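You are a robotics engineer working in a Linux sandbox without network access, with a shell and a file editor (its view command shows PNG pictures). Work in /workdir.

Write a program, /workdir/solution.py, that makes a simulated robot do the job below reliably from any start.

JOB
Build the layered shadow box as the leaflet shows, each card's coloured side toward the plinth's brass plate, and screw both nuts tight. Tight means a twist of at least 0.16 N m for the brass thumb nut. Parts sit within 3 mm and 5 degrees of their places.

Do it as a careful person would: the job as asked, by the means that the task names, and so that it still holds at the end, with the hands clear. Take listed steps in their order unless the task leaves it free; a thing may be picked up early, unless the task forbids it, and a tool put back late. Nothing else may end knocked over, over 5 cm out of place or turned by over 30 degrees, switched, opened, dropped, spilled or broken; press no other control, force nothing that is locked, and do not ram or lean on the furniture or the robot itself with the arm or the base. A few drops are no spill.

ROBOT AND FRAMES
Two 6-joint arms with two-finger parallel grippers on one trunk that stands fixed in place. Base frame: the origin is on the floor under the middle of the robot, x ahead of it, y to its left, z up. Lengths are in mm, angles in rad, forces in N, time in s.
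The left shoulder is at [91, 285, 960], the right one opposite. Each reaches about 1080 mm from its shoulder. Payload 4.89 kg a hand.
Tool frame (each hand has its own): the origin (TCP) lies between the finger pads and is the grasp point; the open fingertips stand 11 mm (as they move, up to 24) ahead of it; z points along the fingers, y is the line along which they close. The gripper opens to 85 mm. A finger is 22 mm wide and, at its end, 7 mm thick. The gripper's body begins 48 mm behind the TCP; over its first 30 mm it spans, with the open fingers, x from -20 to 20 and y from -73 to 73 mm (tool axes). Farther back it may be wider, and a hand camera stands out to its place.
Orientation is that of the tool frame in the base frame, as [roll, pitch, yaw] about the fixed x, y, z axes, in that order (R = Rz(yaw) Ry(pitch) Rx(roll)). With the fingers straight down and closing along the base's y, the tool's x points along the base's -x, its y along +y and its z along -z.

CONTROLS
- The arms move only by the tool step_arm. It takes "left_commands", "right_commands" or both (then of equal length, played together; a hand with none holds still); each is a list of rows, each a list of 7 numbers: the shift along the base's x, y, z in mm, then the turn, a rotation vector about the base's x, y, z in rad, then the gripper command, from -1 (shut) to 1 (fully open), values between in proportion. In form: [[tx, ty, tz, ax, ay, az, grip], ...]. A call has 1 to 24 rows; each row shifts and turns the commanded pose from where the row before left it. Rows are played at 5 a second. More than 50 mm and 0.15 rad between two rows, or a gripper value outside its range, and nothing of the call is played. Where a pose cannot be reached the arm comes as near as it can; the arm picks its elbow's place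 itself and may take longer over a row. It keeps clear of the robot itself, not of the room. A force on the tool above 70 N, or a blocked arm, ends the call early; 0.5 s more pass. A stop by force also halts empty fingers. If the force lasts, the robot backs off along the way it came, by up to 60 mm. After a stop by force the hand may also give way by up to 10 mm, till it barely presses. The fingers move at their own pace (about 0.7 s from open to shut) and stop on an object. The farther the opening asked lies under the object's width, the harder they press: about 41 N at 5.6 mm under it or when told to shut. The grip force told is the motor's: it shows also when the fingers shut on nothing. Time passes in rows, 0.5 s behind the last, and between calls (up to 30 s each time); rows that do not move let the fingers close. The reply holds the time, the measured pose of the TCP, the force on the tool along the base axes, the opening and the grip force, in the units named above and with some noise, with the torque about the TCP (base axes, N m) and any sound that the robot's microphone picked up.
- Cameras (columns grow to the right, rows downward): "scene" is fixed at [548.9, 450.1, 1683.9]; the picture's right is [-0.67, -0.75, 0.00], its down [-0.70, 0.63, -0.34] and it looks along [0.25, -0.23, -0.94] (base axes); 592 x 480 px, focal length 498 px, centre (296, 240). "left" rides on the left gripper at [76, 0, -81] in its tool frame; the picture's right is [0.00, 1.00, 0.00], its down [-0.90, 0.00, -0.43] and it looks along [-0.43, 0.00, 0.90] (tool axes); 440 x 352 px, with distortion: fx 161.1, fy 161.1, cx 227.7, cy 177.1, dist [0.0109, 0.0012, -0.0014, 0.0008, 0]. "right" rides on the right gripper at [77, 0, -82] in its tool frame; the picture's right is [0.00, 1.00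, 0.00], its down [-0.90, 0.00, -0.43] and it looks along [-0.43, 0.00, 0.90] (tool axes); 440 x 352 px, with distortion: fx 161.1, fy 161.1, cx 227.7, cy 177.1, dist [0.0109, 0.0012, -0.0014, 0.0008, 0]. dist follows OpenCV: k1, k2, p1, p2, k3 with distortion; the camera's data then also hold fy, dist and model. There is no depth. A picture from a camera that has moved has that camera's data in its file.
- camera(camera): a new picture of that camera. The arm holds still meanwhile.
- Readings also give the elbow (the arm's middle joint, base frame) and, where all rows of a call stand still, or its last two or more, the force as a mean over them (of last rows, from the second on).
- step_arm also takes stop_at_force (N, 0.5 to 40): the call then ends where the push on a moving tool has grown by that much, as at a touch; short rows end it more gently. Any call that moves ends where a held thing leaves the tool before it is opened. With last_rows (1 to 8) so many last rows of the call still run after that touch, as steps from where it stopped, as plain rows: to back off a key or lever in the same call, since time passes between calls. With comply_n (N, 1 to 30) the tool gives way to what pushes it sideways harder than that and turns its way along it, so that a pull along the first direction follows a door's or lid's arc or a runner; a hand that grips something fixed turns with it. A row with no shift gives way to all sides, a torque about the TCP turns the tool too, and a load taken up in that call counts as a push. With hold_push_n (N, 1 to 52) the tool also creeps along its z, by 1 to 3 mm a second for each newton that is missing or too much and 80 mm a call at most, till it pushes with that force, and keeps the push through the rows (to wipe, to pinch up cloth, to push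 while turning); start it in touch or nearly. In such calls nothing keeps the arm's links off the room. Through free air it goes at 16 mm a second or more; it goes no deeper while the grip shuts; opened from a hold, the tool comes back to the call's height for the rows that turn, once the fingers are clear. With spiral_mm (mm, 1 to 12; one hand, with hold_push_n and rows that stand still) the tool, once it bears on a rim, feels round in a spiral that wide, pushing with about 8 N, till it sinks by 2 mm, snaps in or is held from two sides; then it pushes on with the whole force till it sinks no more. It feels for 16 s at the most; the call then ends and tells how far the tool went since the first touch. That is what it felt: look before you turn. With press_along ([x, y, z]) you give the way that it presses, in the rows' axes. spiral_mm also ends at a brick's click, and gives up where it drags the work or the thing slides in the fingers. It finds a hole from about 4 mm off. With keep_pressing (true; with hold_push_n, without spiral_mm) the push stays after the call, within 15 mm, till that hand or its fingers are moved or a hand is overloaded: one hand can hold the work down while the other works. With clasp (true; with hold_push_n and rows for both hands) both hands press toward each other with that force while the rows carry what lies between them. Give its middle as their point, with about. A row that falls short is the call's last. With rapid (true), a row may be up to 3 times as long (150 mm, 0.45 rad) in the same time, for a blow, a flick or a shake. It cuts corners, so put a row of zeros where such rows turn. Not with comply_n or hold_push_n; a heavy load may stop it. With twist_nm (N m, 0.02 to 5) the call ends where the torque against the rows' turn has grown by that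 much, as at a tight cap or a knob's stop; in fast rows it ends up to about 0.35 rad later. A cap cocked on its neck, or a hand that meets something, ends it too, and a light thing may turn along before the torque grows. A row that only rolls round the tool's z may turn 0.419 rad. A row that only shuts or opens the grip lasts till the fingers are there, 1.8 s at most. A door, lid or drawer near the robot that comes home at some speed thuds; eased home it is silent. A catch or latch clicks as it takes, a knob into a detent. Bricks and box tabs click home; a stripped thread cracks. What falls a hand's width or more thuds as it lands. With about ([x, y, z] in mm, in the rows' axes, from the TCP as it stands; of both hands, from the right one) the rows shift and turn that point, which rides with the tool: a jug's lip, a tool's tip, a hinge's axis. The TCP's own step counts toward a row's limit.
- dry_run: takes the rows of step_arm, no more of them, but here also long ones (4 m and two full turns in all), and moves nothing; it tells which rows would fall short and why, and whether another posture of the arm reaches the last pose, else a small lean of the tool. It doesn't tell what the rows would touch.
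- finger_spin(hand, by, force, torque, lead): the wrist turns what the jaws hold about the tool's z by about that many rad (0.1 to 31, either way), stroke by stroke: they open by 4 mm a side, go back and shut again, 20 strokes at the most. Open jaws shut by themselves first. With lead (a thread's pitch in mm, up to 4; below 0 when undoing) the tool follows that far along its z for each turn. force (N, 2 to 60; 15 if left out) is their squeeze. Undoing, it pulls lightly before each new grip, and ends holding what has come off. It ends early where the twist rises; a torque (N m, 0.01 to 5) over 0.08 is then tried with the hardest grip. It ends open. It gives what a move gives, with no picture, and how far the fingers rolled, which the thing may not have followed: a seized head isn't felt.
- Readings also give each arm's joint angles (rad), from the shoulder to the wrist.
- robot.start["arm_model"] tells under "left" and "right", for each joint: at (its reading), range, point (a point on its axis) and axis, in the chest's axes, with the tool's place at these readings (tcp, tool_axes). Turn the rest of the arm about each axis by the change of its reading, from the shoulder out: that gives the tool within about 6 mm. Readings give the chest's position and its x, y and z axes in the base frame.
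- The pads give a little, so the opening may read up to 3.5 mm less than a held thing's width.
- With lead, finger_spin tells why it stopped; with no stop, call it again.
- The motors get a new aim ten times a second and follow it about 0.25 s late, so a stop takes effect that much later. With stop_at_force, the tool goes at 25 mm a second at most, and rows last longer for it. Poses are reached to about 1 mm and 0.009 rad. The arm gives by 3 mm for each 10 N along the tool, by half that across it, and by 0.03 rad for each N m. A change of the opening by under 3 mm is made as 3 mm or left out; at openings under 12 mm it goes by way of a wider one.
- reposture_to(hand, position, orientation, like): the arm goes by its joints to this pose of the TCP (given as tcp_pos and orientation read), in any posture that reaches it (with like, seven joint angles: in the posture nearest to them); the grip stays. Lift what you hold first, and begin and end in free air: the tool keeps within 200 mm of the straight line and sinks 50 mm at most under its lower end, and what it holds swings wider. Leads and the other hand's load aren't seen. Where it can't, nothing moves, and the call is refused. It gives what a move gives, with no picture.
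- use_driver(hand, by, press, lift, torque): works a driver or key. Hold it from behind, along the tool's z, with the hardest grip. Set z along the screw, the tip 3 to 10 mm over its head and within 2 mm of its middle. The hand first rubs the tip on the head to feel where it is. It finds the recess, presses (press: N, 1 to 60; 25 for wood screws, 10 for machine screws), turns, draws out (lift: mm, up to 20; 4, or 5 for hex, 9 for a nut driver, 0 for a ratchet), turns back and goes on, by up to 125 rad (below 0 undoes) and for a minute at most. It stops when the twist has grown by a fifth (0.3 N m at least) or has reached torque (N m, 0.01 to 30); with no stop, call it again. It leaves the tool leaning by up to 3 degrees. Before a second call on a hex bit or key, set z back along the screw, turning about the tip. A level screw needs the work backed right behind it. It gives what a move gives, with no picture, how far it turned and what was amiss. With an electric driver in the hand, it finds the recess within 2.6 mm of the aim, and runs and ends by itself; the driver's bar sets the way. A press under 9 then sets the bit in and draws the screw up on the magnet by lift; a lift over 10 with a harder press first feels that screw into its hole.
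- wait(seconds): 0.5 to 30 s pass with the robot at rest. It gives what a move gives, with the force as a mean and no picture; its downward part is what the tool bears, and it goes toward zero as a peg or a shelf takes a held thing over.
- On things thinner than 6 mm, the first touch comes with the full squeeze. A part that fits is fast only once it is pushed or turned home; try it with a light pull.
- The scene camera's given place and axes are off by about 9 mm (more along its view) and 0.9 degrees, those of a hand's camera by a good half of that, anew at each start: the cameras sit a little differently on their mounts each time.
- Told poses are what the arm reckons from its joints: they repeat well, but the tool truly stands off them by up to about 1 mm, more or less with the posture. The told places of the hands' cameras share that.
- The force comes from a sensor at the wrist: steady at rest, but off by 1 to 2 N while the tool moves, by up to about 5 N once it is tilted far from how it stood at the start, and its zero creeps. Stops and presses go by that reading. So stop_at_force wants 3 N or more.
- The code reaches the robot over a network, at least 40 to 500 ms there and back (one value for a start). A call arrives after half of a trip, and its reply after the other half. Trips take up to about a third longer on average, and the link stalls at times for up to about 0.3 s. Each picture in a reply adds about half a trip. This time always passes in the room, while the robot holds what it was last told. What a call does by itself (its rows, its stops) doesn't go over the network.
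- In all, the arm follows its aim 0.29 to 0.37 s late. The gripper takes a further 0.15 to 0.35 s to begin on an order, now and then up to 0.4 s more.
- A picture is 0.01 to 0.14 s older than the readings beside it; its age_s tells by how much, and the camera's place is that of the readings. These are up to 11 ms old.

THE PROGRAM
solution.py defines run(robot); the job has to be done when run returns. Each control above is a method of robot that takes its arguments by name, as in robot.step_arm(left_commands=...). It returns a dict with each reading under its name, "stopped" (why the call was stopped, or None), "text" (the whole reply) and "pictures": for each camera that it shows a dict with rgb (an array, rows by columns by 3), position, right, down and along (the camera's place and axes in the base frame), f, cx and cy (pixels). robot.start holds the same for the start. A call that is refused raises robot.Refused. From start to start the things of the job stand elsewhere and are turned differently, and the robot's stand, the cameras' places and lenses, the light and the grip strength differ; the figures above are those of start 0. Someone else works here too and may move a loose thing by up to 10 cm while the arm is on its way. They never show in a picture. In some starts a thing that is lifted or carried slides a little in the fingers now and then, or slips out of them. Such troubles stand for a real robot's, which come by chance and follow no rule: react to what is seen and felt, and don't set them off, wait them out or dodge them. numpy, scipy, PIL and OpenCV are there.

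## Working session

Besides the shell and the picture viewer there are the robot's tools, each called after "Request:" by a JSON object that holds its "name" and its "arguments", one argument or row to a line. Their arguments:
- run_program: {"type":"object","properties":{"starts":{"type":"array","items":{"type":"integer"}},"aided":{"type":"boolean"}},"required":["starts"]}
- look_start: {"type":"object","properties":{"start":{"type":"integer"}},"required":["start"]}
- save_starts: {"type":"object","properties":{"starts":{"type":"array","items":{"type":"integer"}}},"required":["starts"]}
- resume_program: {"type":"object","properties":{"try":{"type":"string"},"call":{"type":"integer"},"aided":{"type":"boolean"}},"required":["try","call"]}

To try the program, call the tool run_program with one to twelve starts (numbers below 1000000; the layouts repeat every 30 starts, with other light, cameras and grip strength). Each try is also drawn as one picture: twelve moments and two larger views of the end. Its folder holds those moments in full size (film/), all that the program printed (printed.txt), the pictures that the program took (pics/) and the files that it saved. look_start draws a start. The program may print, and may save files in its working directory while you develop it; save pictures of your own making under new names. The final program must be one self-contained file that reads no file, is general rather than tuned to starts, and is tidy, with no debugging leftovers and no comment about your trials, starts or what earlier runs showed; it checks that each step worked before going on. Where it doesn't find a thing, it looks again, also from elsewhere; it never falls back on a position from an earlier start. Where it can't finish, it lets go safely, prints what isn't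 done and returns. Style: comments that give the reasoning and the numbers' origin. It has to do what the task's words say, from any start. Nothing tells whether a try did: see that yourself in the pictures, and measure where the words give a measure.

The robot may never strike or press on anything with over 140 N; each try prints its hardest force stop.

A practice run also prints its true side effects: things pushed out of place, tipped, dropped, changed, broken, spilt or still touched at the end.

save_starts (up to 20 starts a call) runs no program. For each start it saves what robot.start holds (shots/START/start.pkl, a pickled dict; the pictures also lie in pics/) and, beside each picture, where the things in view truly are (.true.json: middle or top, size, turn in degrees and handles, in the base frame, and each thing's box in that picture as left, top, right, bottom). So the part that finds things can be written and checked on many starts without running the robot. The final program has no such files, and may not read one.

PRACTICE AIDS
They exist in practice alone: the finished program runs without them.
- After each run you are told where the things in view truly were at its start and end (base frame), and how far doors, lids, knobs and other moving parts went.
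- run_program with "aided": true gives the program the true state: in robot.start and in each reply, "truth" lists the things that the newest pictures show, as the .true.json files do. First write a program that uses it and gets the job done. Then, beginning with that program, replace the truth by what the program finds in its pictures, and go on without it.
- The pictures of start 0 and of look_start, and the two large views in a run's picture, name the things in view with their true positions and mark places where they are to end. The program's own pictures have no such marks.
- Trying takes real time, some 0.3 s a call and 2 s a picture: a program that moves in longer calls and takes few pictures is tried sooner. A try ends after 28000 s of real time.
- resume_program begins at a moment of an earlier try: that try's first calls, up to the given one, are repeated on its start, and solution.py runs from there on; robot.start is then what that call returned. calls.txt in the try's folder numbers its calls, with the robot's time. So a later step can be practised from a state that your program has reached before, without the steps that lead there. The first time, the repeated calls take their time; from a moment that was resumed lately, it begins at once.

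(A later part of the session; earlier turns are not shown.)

```bash
cd /workdir; sed -n 1,471p src/a_base.py
```

```text
"""Build the layered shadow box and screw its two thumb nuts tight.

The left arm does the work, because the right one cannot reach the plinth. The right hand
serves as a second camera that sees a carried card from the front.

Lengths are in mm and angles in degrees. A pose is a 4x4 matrix in the base frame.
"""
import collections
import contextlib
import copy
import itertools
import operator

import cv2
import numpy as np
from scipy.optimize import linear_sum_assignment
from scipy.sparse.csgraph import dijkstra
from scipy.spatial.transform import Rotation


class Trouble(Exception):
    """A step did not go as planned and may be tried again."""


class Slipped(Trouble):
    """The carried part has left the fingers."""


class NoWay(Trouble):
    """The arm cannot get there without touching something."""


class GiveUp(Exception):
    """The job cannot be finished."""


# ------------------------------------------------------------------------------- geometry

X, Y, Z = np.eye(3)
DOWN = np.diag([-1.0, 1.0, -1.0, 1.0])     # fingers straight down, camera toward the robot
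norm = np.linalg.norm
inv = np.linalg.inv
first = operator.itemgetter(0)             # options are tuples that begin with their merit


def shift(x, y=None, z=None):
    """Pure translation, from three numbers or one vector; arrays give arrays of poses."""
    way = np.asarray(x, float) if y is None else np.stack(np.broadcast_arrays(x, y, z), -1)
    poses = np.tile(np.eye(4), (*way.shape[:-1], 1, 1))
    poses[..., :3, 3] = way
    return poses


def turn(axis, angle=1.0):
    """Pure rotation by the rotation vector axis * angle; arrays give arrays of poses."""
    spin = np.asarray(angle, float)[..., None] * axis
    poses = shift(0 * spin)
    poses[..., :3, :3] = Rotation.from_rotvec(spin, degrees=True).as_matrix()
    return poses


def unit(v):
    return v / np.maximum(norm(v, axis=-1, keepdims=True), 1e-9)


def carry(pose, points):
    """Points given in the pose's frame, in the base frame."""
    return np.asarray(points, float) @ pose[:3, :3].T + pose[:3, 3]


def frame(origin, z, x_hint):
    """The pose with this z axis whose x axis is nearest to x_hint."""
    pose = shift(origin)
    pose[:3, 2] = unit(np.asarray(z, float))
    pose[:3, 1] = unit(np.cross(pose[:3, 2], x_hint))
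    pose[:3, 0] = np.cross(pose[:3, 1], pose[:3, 2])
    return pose


def between(a, b):
    """Translation and rotation vector, in base axes, that lead from pose a to pose b."""
    spin = Rotation.from_matrix(b[:3, :3] @ a[:3, :3].T).as_rotvec(degrees=True)
    return b[:3, 3] - a[:3, 3], spin


def sweep(a, b, step=12.0):
    """Poses along the straight way from a to b; a degree moves the wrist by about 3 mm."""
    way, spin = between(a, b)
    share = np.linspace(0, 1, int((norm(way) + 3 * norm(spin)) / step) + 2)[:, None]
    poses = np.tile(a, (len(share), 1, 1))
    poses[:, :3, 3] += share * way
    poses[:, :3, :3] = Rotation.from_rotvec(share * spin, degrees=True).as_matrix() @ a[:3, :3]
    return poses


def tilt_of(pose):
    return np.degrees(np.arccos(np.clip(pose[2, 2], -1, 1)))


def yaw_of(pose):
    return np.degrees(np.arctan2(pose[1, 0], pose[0, 0]))


class Boxes:
    """Oriented boxes: frames (..., k, 4, 4) at their middles and half sizes (k, 3)."""

    def __init__(self, frames, half):
        self.frames, self.half = frames, half

    @staticmethod
    def of(*extents):
        """From (x0, x1, y0, y1, z0, z1) tuples."""
        ends = np.array(extents, float).reshape(-1, 3, 2)
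        return Boxes(shift(ends.mean(2)), np.ptp(ends, axis=2) / 2)

    @staticmethod
    def join(sets):
        sets = sets or [Boxes.of()]
        return Boxes(np.concatenate([s.frames for s in sets], axis=-3),
                     np.concatenate([s.half for s in sets]))

    def at(self, poses):
        return Boxes(poses[..., None, :, :] @ self.frames, self.half)

    def gaps(self, others, cap=30.0):
        """For each of this set's poses, the clearance of each box to each of the other boxes,
        at most cap. Those have one pose, or as many as this set."""
        frames = self.frames.reshape(-1, len(self.half), 4, 4)
        back = np.broadcast_to(inv(others.frames), (len(frames), len(others.half), 4, 4))
        local = np.einsum("nmij,nkj->nkmi", back[..., :3, :], frames[..., 3], optimize=True)
        rough = norm(np.maximum(abs(local) - others.half, 0), axis=-1)
        n, k, m = np.nonzero(rough - norm(self.half, axis=1)[:, None] < cap)
        # Separating-axis test on the pairs that are near: 3 + 3 face normals, 9 edge pairs.
        rel = back[n, m] @ frames[n, k]
        r, t, a, b = rel[:, :3, :3], rel[:, :3, 3], others.half[m], self.half[k]
        q = abs(r)
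        i, j = [1, 2, 0], [2, 0, 1]
        edges = (abs(t[:, j, None] * r[:, i] - t[:, i, None] * r[:, j])
                 - a[:, i, None] * q[:, j] - a[:, j, None] * q[:, i]
                 - b[:, None, i] * q[:, :, j] - b[:, None, j] * q[:, :, i])
        edges = np.where(q < 0.999, edges / np.sqrt(np.maximum(1 - q * q, 1e-6)), -np.inf)
        apart = np.hstack([abs(t) - a - np.einsum("pij,pj->pi", q, b),
                           abs(np.einsum("pij,pi->pj", r, t)) - b - np.einsum("pij,pi->pj", q, a),
                           edges.reshape(-1, 9)]).max(1)
        gaps = np.full(rough.shape, cap)
        gaps[n, k, m] = np.minimum(apart, cap)
        return gaps

    def gap(self, others, cap=30.0):
        return self.gaps(others, cap).min((1, 2), initial=cap)

    def distance(self, points):
        """From each point to the nearest box; below zero inside it."""
        least = np.full(len(points), np.inf)
        for back, half in zip(inv(self.frames), self.half):
            least = np.minimum(least, (abs(carry(back, points)) - half).max(1))
        return least

    def hit(self, eye, rays):
        """At which multiple of each ray from the eye it first enters a box."""
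        least = np.full(len(rays), np.inf)
        for back, half in zip(inv(self.frames), self.half):
            start, ray = carry(back, eye), rays @ back[:3, :3].T + 1e-9
            near, far = (-half - start) / ray, (half - start) / ray
            enter, leave = np.minimum(near, far).max(1), np.maximum(near, far).min(1)
            least = np.where((0 < enter) & (enter < np.minimum(leave, least)), enter, least)
        return least


# ------------------------------------------------------------------------------- the parts
# Sizes were measured in calibrated pictures. Each part's origin is the middle of its foot.

PLINTH_TOP = 20.0           # the brass plate is on the plinth's -y face
ROD_X, ROD_TOP = 70.0, 141.0
WALL_X, WALL_HEIGHT = 67.0, 101.0       # a wall's middle; its grooves face its own +x
CARD_HEIGHT = 100.0         # a card's coloured side is its -y face
GROOVE_PITCH = 14.0
ROOF_THICKNESS, CREST_TOP = 8.0, 38.0
NUT_COLLAR, NUT_HEAD, NUT_HEIGHT = 5.0, 10.0, 15.0      # the head's underside, middle and top
BOARD_THICKNESS = 9.0
ROOM_WALL = 350.0           # from the middle of the board's place on the table

# The leaflet's order, from the back of the box to the front.
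LAYERS = ("yellow card", "pink card", "purple card", "blue card", "green card", "black card",
          "clear pane")

SOLIDS = {
    "plinth": Boxes.of((-88, 88, -62, 62, 0, PLINTH_TOP),
                       (-73, -67, -3, 3, PLINTH_TOP, ROD_TOP), (67, 73, -3, 3, PLINTH_TOP, ROD_TOP)),
    "wall": Boxes.of((-10, 4, -56, 56, 0, WALL_HEIGHT), (-10, 10, -52, 52, 0, WALL_HEIGHT)),
    "card": Boxes.of((-62, 62, -1.5, 1.5, 0, CARD_HEIGHT)),
    "roof": Boxes.of(*((-88, 88, y0, y1, 0, ROOF_THICKNESS) for y0, y1 in ((-9, 9), (-62, -48), (48, 62))),
                     (-88, -50, -62, 62, 0, ROOF_THICKNESS), (50, 88, -62, 62, 0, ROOF_THICKNESS),
                     (-26, 26, -6, 6, ROOF_THICKNESS, CREST_TOP)),
    "nut": Boxes.of((-12, 12, -12, 12, 0, NUT_HEIGHT)),
    "holder": Boxes.of((-44, 44, -10, -2, 0, 14), (-44, 44, 2, 10, 0, 14)),
    "pin": Boxes.of((-3, 3, -3, 3, 0, 21)),
    # The board's origin is the middle of its top, with x pointing away from the robot.
    "board": Boxes.of((-180, 180, -255, 255, -BOARD_THICKNESS, 0)),
    # The table's origin lies under the board's; the room's wall runs along its left edge.
    "table": Boxes.of((-200, 400, -280, 340, -40, 0), (-900, 600, ROOM_WALL, 450, -700, 1200)),
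    # The leaflet's origin is the middle of its lower edge; x runs up its leaning face.
    "leaflet": Boxes.of((0, 305, -210, 210, -10, 0)),
}
GRIP_WIDTH = {"wall": 20.0, "card": 3.0, "roof": 12.0, "nut": 24.0}

# The flat parts as slabs: a frame in the middle with y across the large faces, and the size.
SLABS = {"card": (shift(0, 0, CARD_HEIGHT / 2), (124, 3, CARD_HEIGHT)),
         "wall": (shift(0, 0, WALL_HEIGHT / 2) @ turn(Z, 90), (104, 20, WALL_HEIGHT)),
         "roof": (shift(0, 0, ROOF_THICKNESS / 2) @ turn(X, 90), (176, ROOF_THICKNESS, 124))}


class Thing:
    def __init__(self, name, kind, pose):
        self.name, self.kind, self.pose = name, kind, pose
        self.dropped = None         # its pose on the board right under where it last slipped

    @property
    def boxes(self):
        return SOLIDS[self.kind].at(self.pose)

    @property
    def place(self):
        return self.pose[:3, 3]

    @property
    def middle(self):
        """The middle of its main box, in its own frame."""
        return SOLIDS[self.kind].frames[0, :3, 3]


# ------------------------------------------------------------------------------- the arms


def fingertip(opening):
    """How far the fingertips stand ahead of the TCP: they swing on links 57 mm long."""
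    return 24.2 - 57 + np.sqrt(57 ** 2 - (opening / 2 - 5) ** 2)


def gripper_boxes(opening):
    """Pads, finger links, knuckles, palm, camera, its bracket and flange in the tool's frame.
    The sizes were found by touching the table's edge."""
    tip, inner = fingertip(opening), opening / 2
    knuckle = 63 + opening / 8.5
    sides = [(-x, x, s * inner, s * (inner + y), back, front) for s in (-1, 1)
             for x, y, back, front in ((11, 7.5, tip - 38, tip), (8, 13.5, tip - 42, tip - 6),
                                       (16, 36, tip - 62, tip - 41),
                                       (20, 18 + (knuckle - inner) / 2, -55, tip - 62))]
    return Boxes.of(*sides, (-20, 20, -inner, inner, -55, -48),
                    (-20, 20, -knuckle, knuckle, -84, -55),
                    (-38, 38, -38, 38, -150, -75), (38, 108, -24, 24, -125, -70),
                    (-54, -38, -17, 17, -125, -78), (-42, 42, -42, 42, -285, -150))


class Posture:
    """Closed-form inverse kinematics of one arm for an array of tool poses.

    The lengths are read off robot.start["arm_model"]: the base axis stands at (60, +-420),
    the shoulder at z 960, the links are 425 and 392 long, the wrist's centre lies 242 behind
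    the TCP and 134 inward of the arm's plane, and the wrist's two offsets are 100 and 127.
    """

    def __init__(self, side, poses):
        self.shoulder = np.array([60.0, 420.0 * side, 960.0])
        z = poses[:, :3, 2]
        self.centre = poses[:, :3, 3] - 242 * z
        out = self.centre - self.shoulder
        heading = (np.arctan2(out[:, 1], out[:, 0])
                   + side * np.arcsin(134 / np.maximum(norm(out[:, :2], axis=1), 135)))
        self.normal = np.stack([-np.sin(heading), np.cos(heading), 0 * heading], 1)
        self.link = unit(np.cross(z, self.normal))
        self.wrist = self.centre - 100 * self.link + 127 * side * self.normal
        self.stretch = norm(self.wrist - self.shoulder, axis=1)
        self.roll = np.degrees(np.arccos(np.clip(-(poses[:, :3, 0] * self.link).sum(1), -1, 1)))
        self.skew = np.degrees(np.arcsin(np.clip(abs((z * self.normal).sum(1)), 0, 1)))
        along = unit(self.wrist - self.shoulder)
        bend = np.arccos(np.clip((self.stretch ** 2 + 392 ** 2 - 425 ** 2)
                                 / (2 * 392 * self.stretch), -1, 1))[:, None]
        self.forearm = np.cos(bend) * along - np.sin(bend) * np.cross(along, self.normal)
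        self.fold = 90 + np.degrees(np.arctan2(-(self.forearm * self.link).sum(1),
                                               (np.cross(self.forearm, self.normal) * self.link).sum(1)))
        self.inward = -side * self.normal

    def spare(self, room_wall):
        """The least reserve, in mm or degrees, to any of the arm's limits."""
        return np.min([814 - self.stretch,              # 817 is a straight elbow
                       self.stretch - 200,
                       168 - self.roll,                 # the last joint turns +-175
                       178 - self.fold,                # the wrist's first joint ends at 183
                       65 - self.skew,                  # at 90 the wrist is singular
                       room_wall - 88 - self.wrist[:, 1]], axis=0)  # its housing is 75 thick

    def boxes(self):
        """The wrist's housings, the forearm, and the upper arm, which lies 138 inward of it."""
        forearm, inward = self.forearm, self.inward
        upper = self.wrist - 392 * forearm - self.shoulder
        frames = np.tile(np.eye(4), (len(forearm), 4, 1, 1))
        for k, (middle, x) in enumerate(((self.centre - 50 * self.link, self.link),
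                                         (self.wrist + 64 * inward, self.link),
                                         (self.wrist - 196 * forearm, forearm),
                                         (self.shoulder + upper / 2 + 138 * inward, unit(upper)))):
            frames[:, k, :3] = np.stack([x, self.normal, np.cross(x, self.normal), middle], 2)
        return Boxes(frames, np.array([[90.0, 45, 45], [45, 110, 45], [230, 45, 45], [275, 70, 65]]))


class Arm:
    """One arm: its readings, what it carries, and moves that keep clear of the known things."""

    def __init__(self, world, hand):
        self.world, self.hand = world, hand
        self.side = 1 if hand == "left" else -1
        self.asked = 85.0           # the opening asked for
        self.load = None            # the carried Thing
        self.hold = None            # its pose in the tool's frame
        self.first_hold = None      # the same before any sliding; None for a makeshift hold

    # -- state

    def reading(self, name):
        return self.world.readings[f"{self.hand}_{name}"]

    @property
    def pose(self):
        pose = shift(self.reading("tcp_pos"))
        pose[:3, :3] = Rotation.from_euler("xyz", self.reading("orientation")).as_matrix()
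        return pose

    @property
    def opening(self):
        return self.reading("opening")

    def boxes(self, poses=None, opening=None):
        poses = self.pose[None] if poses is None else poses
        opening = self.opening if opening is None else opening
        return Boxes.join([gripper_boxes(opening).at(poses), Posture(self.side, poses).boxes()])

    def laden(self, poses, opening):
        """The arm's boxes with those of its load, which may have slid down in the fingers."""
        load = [SOLIDS[self.load.kind].at(shift(-slide * Z) @ poses @ self.hold)
                for slide in (0, 6) if self.load]
        return Boxes.join([self.boxes(poses, opening), *load])

    def spare(self, poses):
        return Posture(self.side, poses).spare(self.world.room_wall)

    # -- planning

    def route(self, goal, margin):
        """Poses to pass on the way to the goal, or None: the shortest way through a small
        graph of poses above both ends, whose edges are checked only when a way uses them."""
        start = self.pose
        fixed = self.world.obstacles(self, self.load)

        def free(poses):
            gaps = self.laden(poses, max(self.opening, self.asked)).gaps(fixed)
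            return np.c_[gaps.reshape(len(poses), -1), self.spare(poses) + margin]

        nodes = [start, goal]
        for end in (start, goal):
            home = unit((Posture(self.side, end[None]).shoulder - end[:3, 3]) * (1, 1, 0))
            nodes += [shift(up * Z + back * home) @ end
                      for up in (0, 25, 60, 100, 150) for back in (0, 20, 50, 120) if up + back]
            nodes += [shift(-back * end[:3, 2]) @ end for back in (30, 80)]
        for x, y, z in itertools.product((560, 700), (150, 320), (1020, 1100)):
            place = shift(x, y if self.side > 0 else y - 400, z)
            nodes += [place @ turn(Z, yaw) @ DOWN for yaw in (-120, -50, 50, 120)]
        for pose in sweep(start, goal, 90.0)[1:-1]:
            level = max(start[2, 3], goal[2, 3]) - pose[2, 3]
            nodes += [shift(out, 0, level + up) @ pose for out in (-40, 0, 40) for up in (0, 25)]
        nodes = np.array(nodes)
        room = free(nodes)
        if room[1].min() < -3:
            return None
        # What is close together at either end may stay as close on the way.
        need = np.minimum(margin, room[:2].min(0) - 1.5)
        nodes = nodes[(room >= need).all(1)]
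        cosine = (np.einsum("aij,bij->ab", nodes[:, :3, :3], nodes[:, :3, :3]) - 1) / 2
        cost = (40 + norm(nodes[:, None, :3, 3] - nodes[None, :, :3, 3], axis=2)
                + 4 * np.degrees(np.arccos(np.clip(cosine, -1, 1))))
        if self.load:
            # Should the load slip, it had better fall a short way and far from the table's edge.
            x, y, z = carry(inv(self.world.one("table").pose), (nodes @ self.hold)[:, :3, 3]).T
            risk = z / 200 + np.maximum(z + 50 - np.minimum(x + 200, y + 280), 0) / 50
            cost *= 1 + risk[:, None] + risk
        checked = set()
        while True:
            length, before = dijkstra(cost, indices=0, return_predecessors=True)
            if np.isinf(length[1]):
                return None
            way = [1]
            while way[0]:
                way.insert(0, before[way[0]])
            for a, b in zip(way, way[1:]):
                if (a, b) not in checked:
                    if (free(sweep(nodes[a], nodes[b])) < need).any():
                        cost[a, b] = cost[b, a] = np.inf
                        break
                    checked.add((a, b))
            else:
                return list(nodes[way[1:]])

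    # -- moving

    def rows(self, way=np.zeros(3), spin=np.zeros(3), step=36.0, swing=7.5):
        """Equal rows for a straight move, each of at most step mm and swing degrees."""
        count = int(np.ceil(max(norm(way) / step, norm(spin) / swing, 1e-6)))
        row = [*(np.asarray(way) / count), *np.radians(spin / count), self.asked / 42.5 - 1]
        return [[float(v) for v in row]] * count

    def take(self, reply):
        """Note a reply's readings, and whether the load is still between the fingers."""
        self.world.readings = reply
        if self.load:
            self.load.pose = self.pose @ self.hold
            if self.opening < GRIP_WIDTH[self.load.kind] / 3 or "left the tool" in str(reply["stopped"]):
                name, self.load = self.load.name, None
                raise Slipped(f"the {name} slipped out of the fingers")
        return reply["stopped"]

    def play(self, rows, **options):
        """Play rows; returns why they were stopped, if they were."""
        for k in range(0, len(rows), 24):
            commands = {f"{self.hand}_commands": rows[k:k + 24]}
            stopped = self.take(self.world.robot.step_arm(**commands, **options))
            if stopped:
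                return stopped
        return None

    def follow(self, poses, step=36.0):
        """Go through the poses, pausing at each so that the lagging arm cuts no corner."""
        rows = []
        for a, b in zip([self.pose] + poses, poses):
            rows += self.rows(*between(a, b), step) + self.rows()
        stopped = self.play(rows)
        if stopped:
            raise Trouble(f"the {self.hand} arm was {stopped}")
        if max(map(norm, between(self.pose, poses[-1]))) > 10:
            raise NoWay(f"the {self.hand} arm fell short of its goal")

    def travel(self, goal, opening=None):
        if opening is not None:
            self.asked = opening
        way = self.route(goal, 10.0) or self.route(goal, 4.0) or self.route(goal, 1.0)
        if way is None:
            raise NoWay(f"no free way for the {self.hand} arm")
        self.follow(way)

    def settle(self, goal, point=np.zeros(3)):
        """Go straight to the goal and take out what is left of the error at this tool point."""
        self.follow([goal], step=15.0)
        for _ in range(3):
            error = carry(goal, point) - carry(self.pose, point)
            spin = between(self.pose, goal)[1]
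            if norm(spin) > 0.45:
                self.follow([goal])
            elif norm(error) > 0.35:
                self.follow([shift(error) @ self.pose])
            else:
                break

    def feel(self, way, force, speed=25.0):
        """Move straight until the push grows by force; returns whether it touched."""
        return bool(self.play(self.rows(way, step=speed / 5) + self.rows(), stop_at_force=force))

    def grip(self, opening):
        self.asked = opening
        self.play(self.rows())

    def release(self, opening):
        self.load = None
        self.grip(opening)
```

```bash
cd /workdir; cat dev/ed.py; cat /tmp/h2.py; cat dev/drop.py dev/want.py; cat dev/mockpass.py | head -70; grep -h "Trying again\|Looking for\|Stopped" runs/02[234]_*/printed.txt runs/018*/printed.txt | sed 's/[0-9.]\+ mm/N mm/' | sort | uniq -c | sort -rn | head -30
```

```text
def sub(s,a,b):
    assert s.count(a)==1,(s.count(a),a)
    return s.replace(a,b)
def cut(s,a,b,new):
    i=s.index(a); j=s.index(b,i); return s[:i]+new+s[j:]
class F:
    def __init__(s,n): s.p=f'/workdir/src/{n}.py'; s.s=open(s.p).read()
    def sub(s,a,b): s.s=sub(s.s,a,b); return s
    def cut(s,a,b,new): s.s=cut(s.s,a,b,new); return s
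    def __enter__(s): return s
    def __exit__(s,t,*a):
        if t is None: open(s.p,'w').write(s.s)
import sys; sys.argv=['',1]
exec(open('/workdir/dev/mockpass.py').read().split("if __name__")[0])
J,rb=job_of('024_start279:87'); w=J.world; nut=min(w.all('nut'),key=lambda n:n.place[2]); nut.pose=shift(769.5,311,764)@turn(X,180)
spot=J.free_spot(nut); print(spot[:3,3]); print('upright',J.choose_nut_grasp(nut, spot @ turn(Z, np.arange(0, 360, 60)))[0],'plan',J.plan_staging(nut)[0])
print('as is',J.choose_nut_grasp(nut, spot @ shift(15*Z)@turn(Z, np.arange(0, 360, 60))@turn(X,180))[0])
for h in (-90,-45,45,90): print(h,J.choose_nut_grasp(nut, spot @ shift(12 * Z) @turn(Z,h)@ turn(Y, -90) @ turn(Z, np.arange(0, 360, 20)) @ shift(-NUT_HEAD * Z))[0])

# ---- development only: lets parts fall at a random moment of the carry, to practise the recovery
_dice = np.random.default_rng(int(time.time() * 1000) % 2 ** 31)
_armed = [None]
_play = Arm.play
def play(self, rows, **options):
    if _armed[0] is not None and self.load is _armed[0] and len(rows) > 6 and not options and self.hand == 'left':
        _armed[0] = None
        k = int(_dice.integers(1, len(rows) - 1)); self.asked = GRIP_WIDTH[self.load.kind] + 9
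        rows = [list(r) for r in rows[:k + 2]]
        for r in rows[k - 1:]: r[6] = self.asked / 42.5 - 1
        load, self.load = self.load, None
        _play(self, rows + self.rows() * 2); load.pose = self.pose @ self.hold
        log('DROP', load.name, 'row', k, 'foot', load.place)
        raise Slipped(f'the {load.name} was dropped')
    return _play(self, rows, **options)
Arm.play = play
_take_part = Job.take
def _take2(self, grasp):
    _take_part(self, grasp)
    if WANT(grasp.part): _armed[0] = grasp.part
Job.take = _take2

_dropped = collections.Counter()
_p = {'wall': 0.15, 'card': 0.4, 'roof': 0.3, 'nut': 0}
def WANT(part):
    _dropped[part] += 1
    return _dropped[part] == 1 and _dice.random() < _p[part.kind] * (1.8 if 'pane' in part.name else 1)
Job.fit_nut = lambda *a: None
"""kinematic test of the regrasp from random makeshift holds: mockpass.py seed count"""
src=open('/workdir/dev/mockfall.py').read().split("def case")[0]; exec(src)
rng=np.random.default_rng(int(sys.argv[1])); STATES=['024_start286:39','024_start279:25','024_start283:29','023_start249:38','022_start223:12']
def job_of(tag):
    run,n=tag.split(':'); S0=sight_of(load_case(glob.glob(f'/workdir/runs/{run}/{int(n):03d}_*.pkl')[0])); w0=S0.world
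    rb=M(w0.readings); rb.next=[]; J=Job(rb); w=J.world; w.things=w0.things; w.built=w0.built; S=J.sight
    S.look=lambda hand='left':type('V',(),{'pose':getattr(w,hand).pose@CAMERA})()
    S.calibrate_right=lambda v:None; S.match=lambda *a:True; S.confirm=S.check_load=lambda *a:True; S.height_over_seat=lambda *a:0
    g=J.grip; J.grips=[]
    def grip(arm,gr):
        st=arm.settle
        def settle(*a): st(*a); rb.next=[gr.width]
        arm.settle=settle
        try: g(arm,gr)
        finally: del arm.settle
        J.grips.append(arm.hand[0])
    J.grip=grip; return J,rb
if __name__=='__main__':
  for k in range(int(sys.argv[2])):
    tag=STATES[k%len(STATES)]; J,rb=job_of(tag); w=J.world; J.dice=rng; kind=rng.choice(['card','card','card','wall','roof'])
    free=[t for t in w.all(kind) if t not in w.built] or [w.all(kind)[-1]]; p=free[0]; w.built.pop(p,None)
    J.seats={p:card_seat(LAYERS.index(p.name)) if kind=='card' else inv(J.plinth.pose)@(p.pose if abs(p.place[2]-769)<3 else J.plinth.pose@wall_seat(1)) if kind=='wall' else ROOF_SEAT}
    if not len(J.fitting_grasps(p).tool): continue
    g=edge_grasps(p,*rng.uniform((0,0,-1,-50,0,0,6),(4,2,1,50,0,0,16)))
    J.park(J.helper); J.arm.asked=20.; J.arm.travel(w.one('board').pose@shift(-80,0,300)@DOWN); rb.next=[g.width]; J.arm.grip(0.); J.arm.load,J.arm.hold,J.arm.first_hold=p,g.hold,None; p.pose=J.arm.pose@g.hold
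    t=time.time(); errs=[]
    for _ in range(4):
        try: J.regrasp(p); J.hover(J.seats[p]); break
        except Trouble as e: errs.append(str(e)[:28]); J.back_off(15.)
    if errs: print(tag[9:],kind,carry(inv(g.hold),fingertip(0)*Z).round(),''.join(J.grips),errs,'R',J.helper.load and carry(inv(J.helper.hold),fingertip(0)*Z).round(),f'{time.time()-t:.0f}s',flush=True)
    else: print('.'+str(len(J.grips)),end='',flush=True)
     10 Trying again, because the fingers closed to N mm on the purple card.
      9 Trying again, because there is no room to pass the green card from hand to hand.
      9 Trying again, because the fingers closed to N mm on the roof.
      8 Trying again, because the fingers met something on their way to the nut.
      4 Trying again, because the nut is not where it was.
      4 Trying again, because the green card is not where it was.
      3 Looking for it, because the wall was dropped.
      3 Looking for it, because the nut slipped out of the fingers.
      2 Trying again, because the wall slipped out of the fingers.
      2 Trying again, because the roof does not sit in its place.
      2 Stopped, because the wall is nowhere to be seen. Not fitted: wall, wall, yellow card, pink card, purple card, blue card, green card, black card, clear pane, roof, nut, nut.
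      2 Looking for it, because the yellow card was dropped.
      2 Looking for it, because the purple card slipped out of the fingers.
      2 Looking for it, because the green card slipped out of the fingers.
      2 Looking for it, because the blue card slipped out of the fingers.
      1 Trying again, because the yellow card is still not held by its top.
      1 Trying again, because the yellow card is not where it was.
      1 Trying again, because the pink card is not where it was.
      1 Trying again, because the left arm fell short of its goal.
      1 Trying again, because the fingers closed to N mm on the nut.
      1 Trying again, because the fingers closed to N mm on the blue card.
      1 Stopped, because the yellow card lies where the fingers cannot get at it. Not fitted: yellow card, pink card, purple card, blue card, green card, black card, clear pane, roof, nut, nut.
      1 Stopped, because the roof is nowhere to be seen. Not fitted: roof, nut, nut.
      1 Stopped, because the purple card is nowhere to be seen. Not fitted: purple card, blue card, green card, black card, clear pane, roof, nut, nut.
      1 Stopped, because the pink card lies where the fingers cannot get at it. Not fitted: pink card, purple card, blue card, green card, black card, clear pane, roof, nut, nut.
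      1 Stopped, because the blue card is nowhere to be seen. Not fitted: blue card, green card, black card, clear pane, roof, nut, nut.
      1 Stopped, because ten attempts with the roof have failed. Not fitted: roof, nut, nut.
      1 Stopped, because ten attempts with the purple card have failed. Not fitted: purple card, blue card, green card, black card, clear pane, roof, nut, nut.
      1 Stopped, because ten attempts with the green card have failed. Not fitted: green card, black card, clear pane, roof, nut, nut.
      1 Stopped, because eight attempts with the nut have failed. Not fitted: nut, nut.
```

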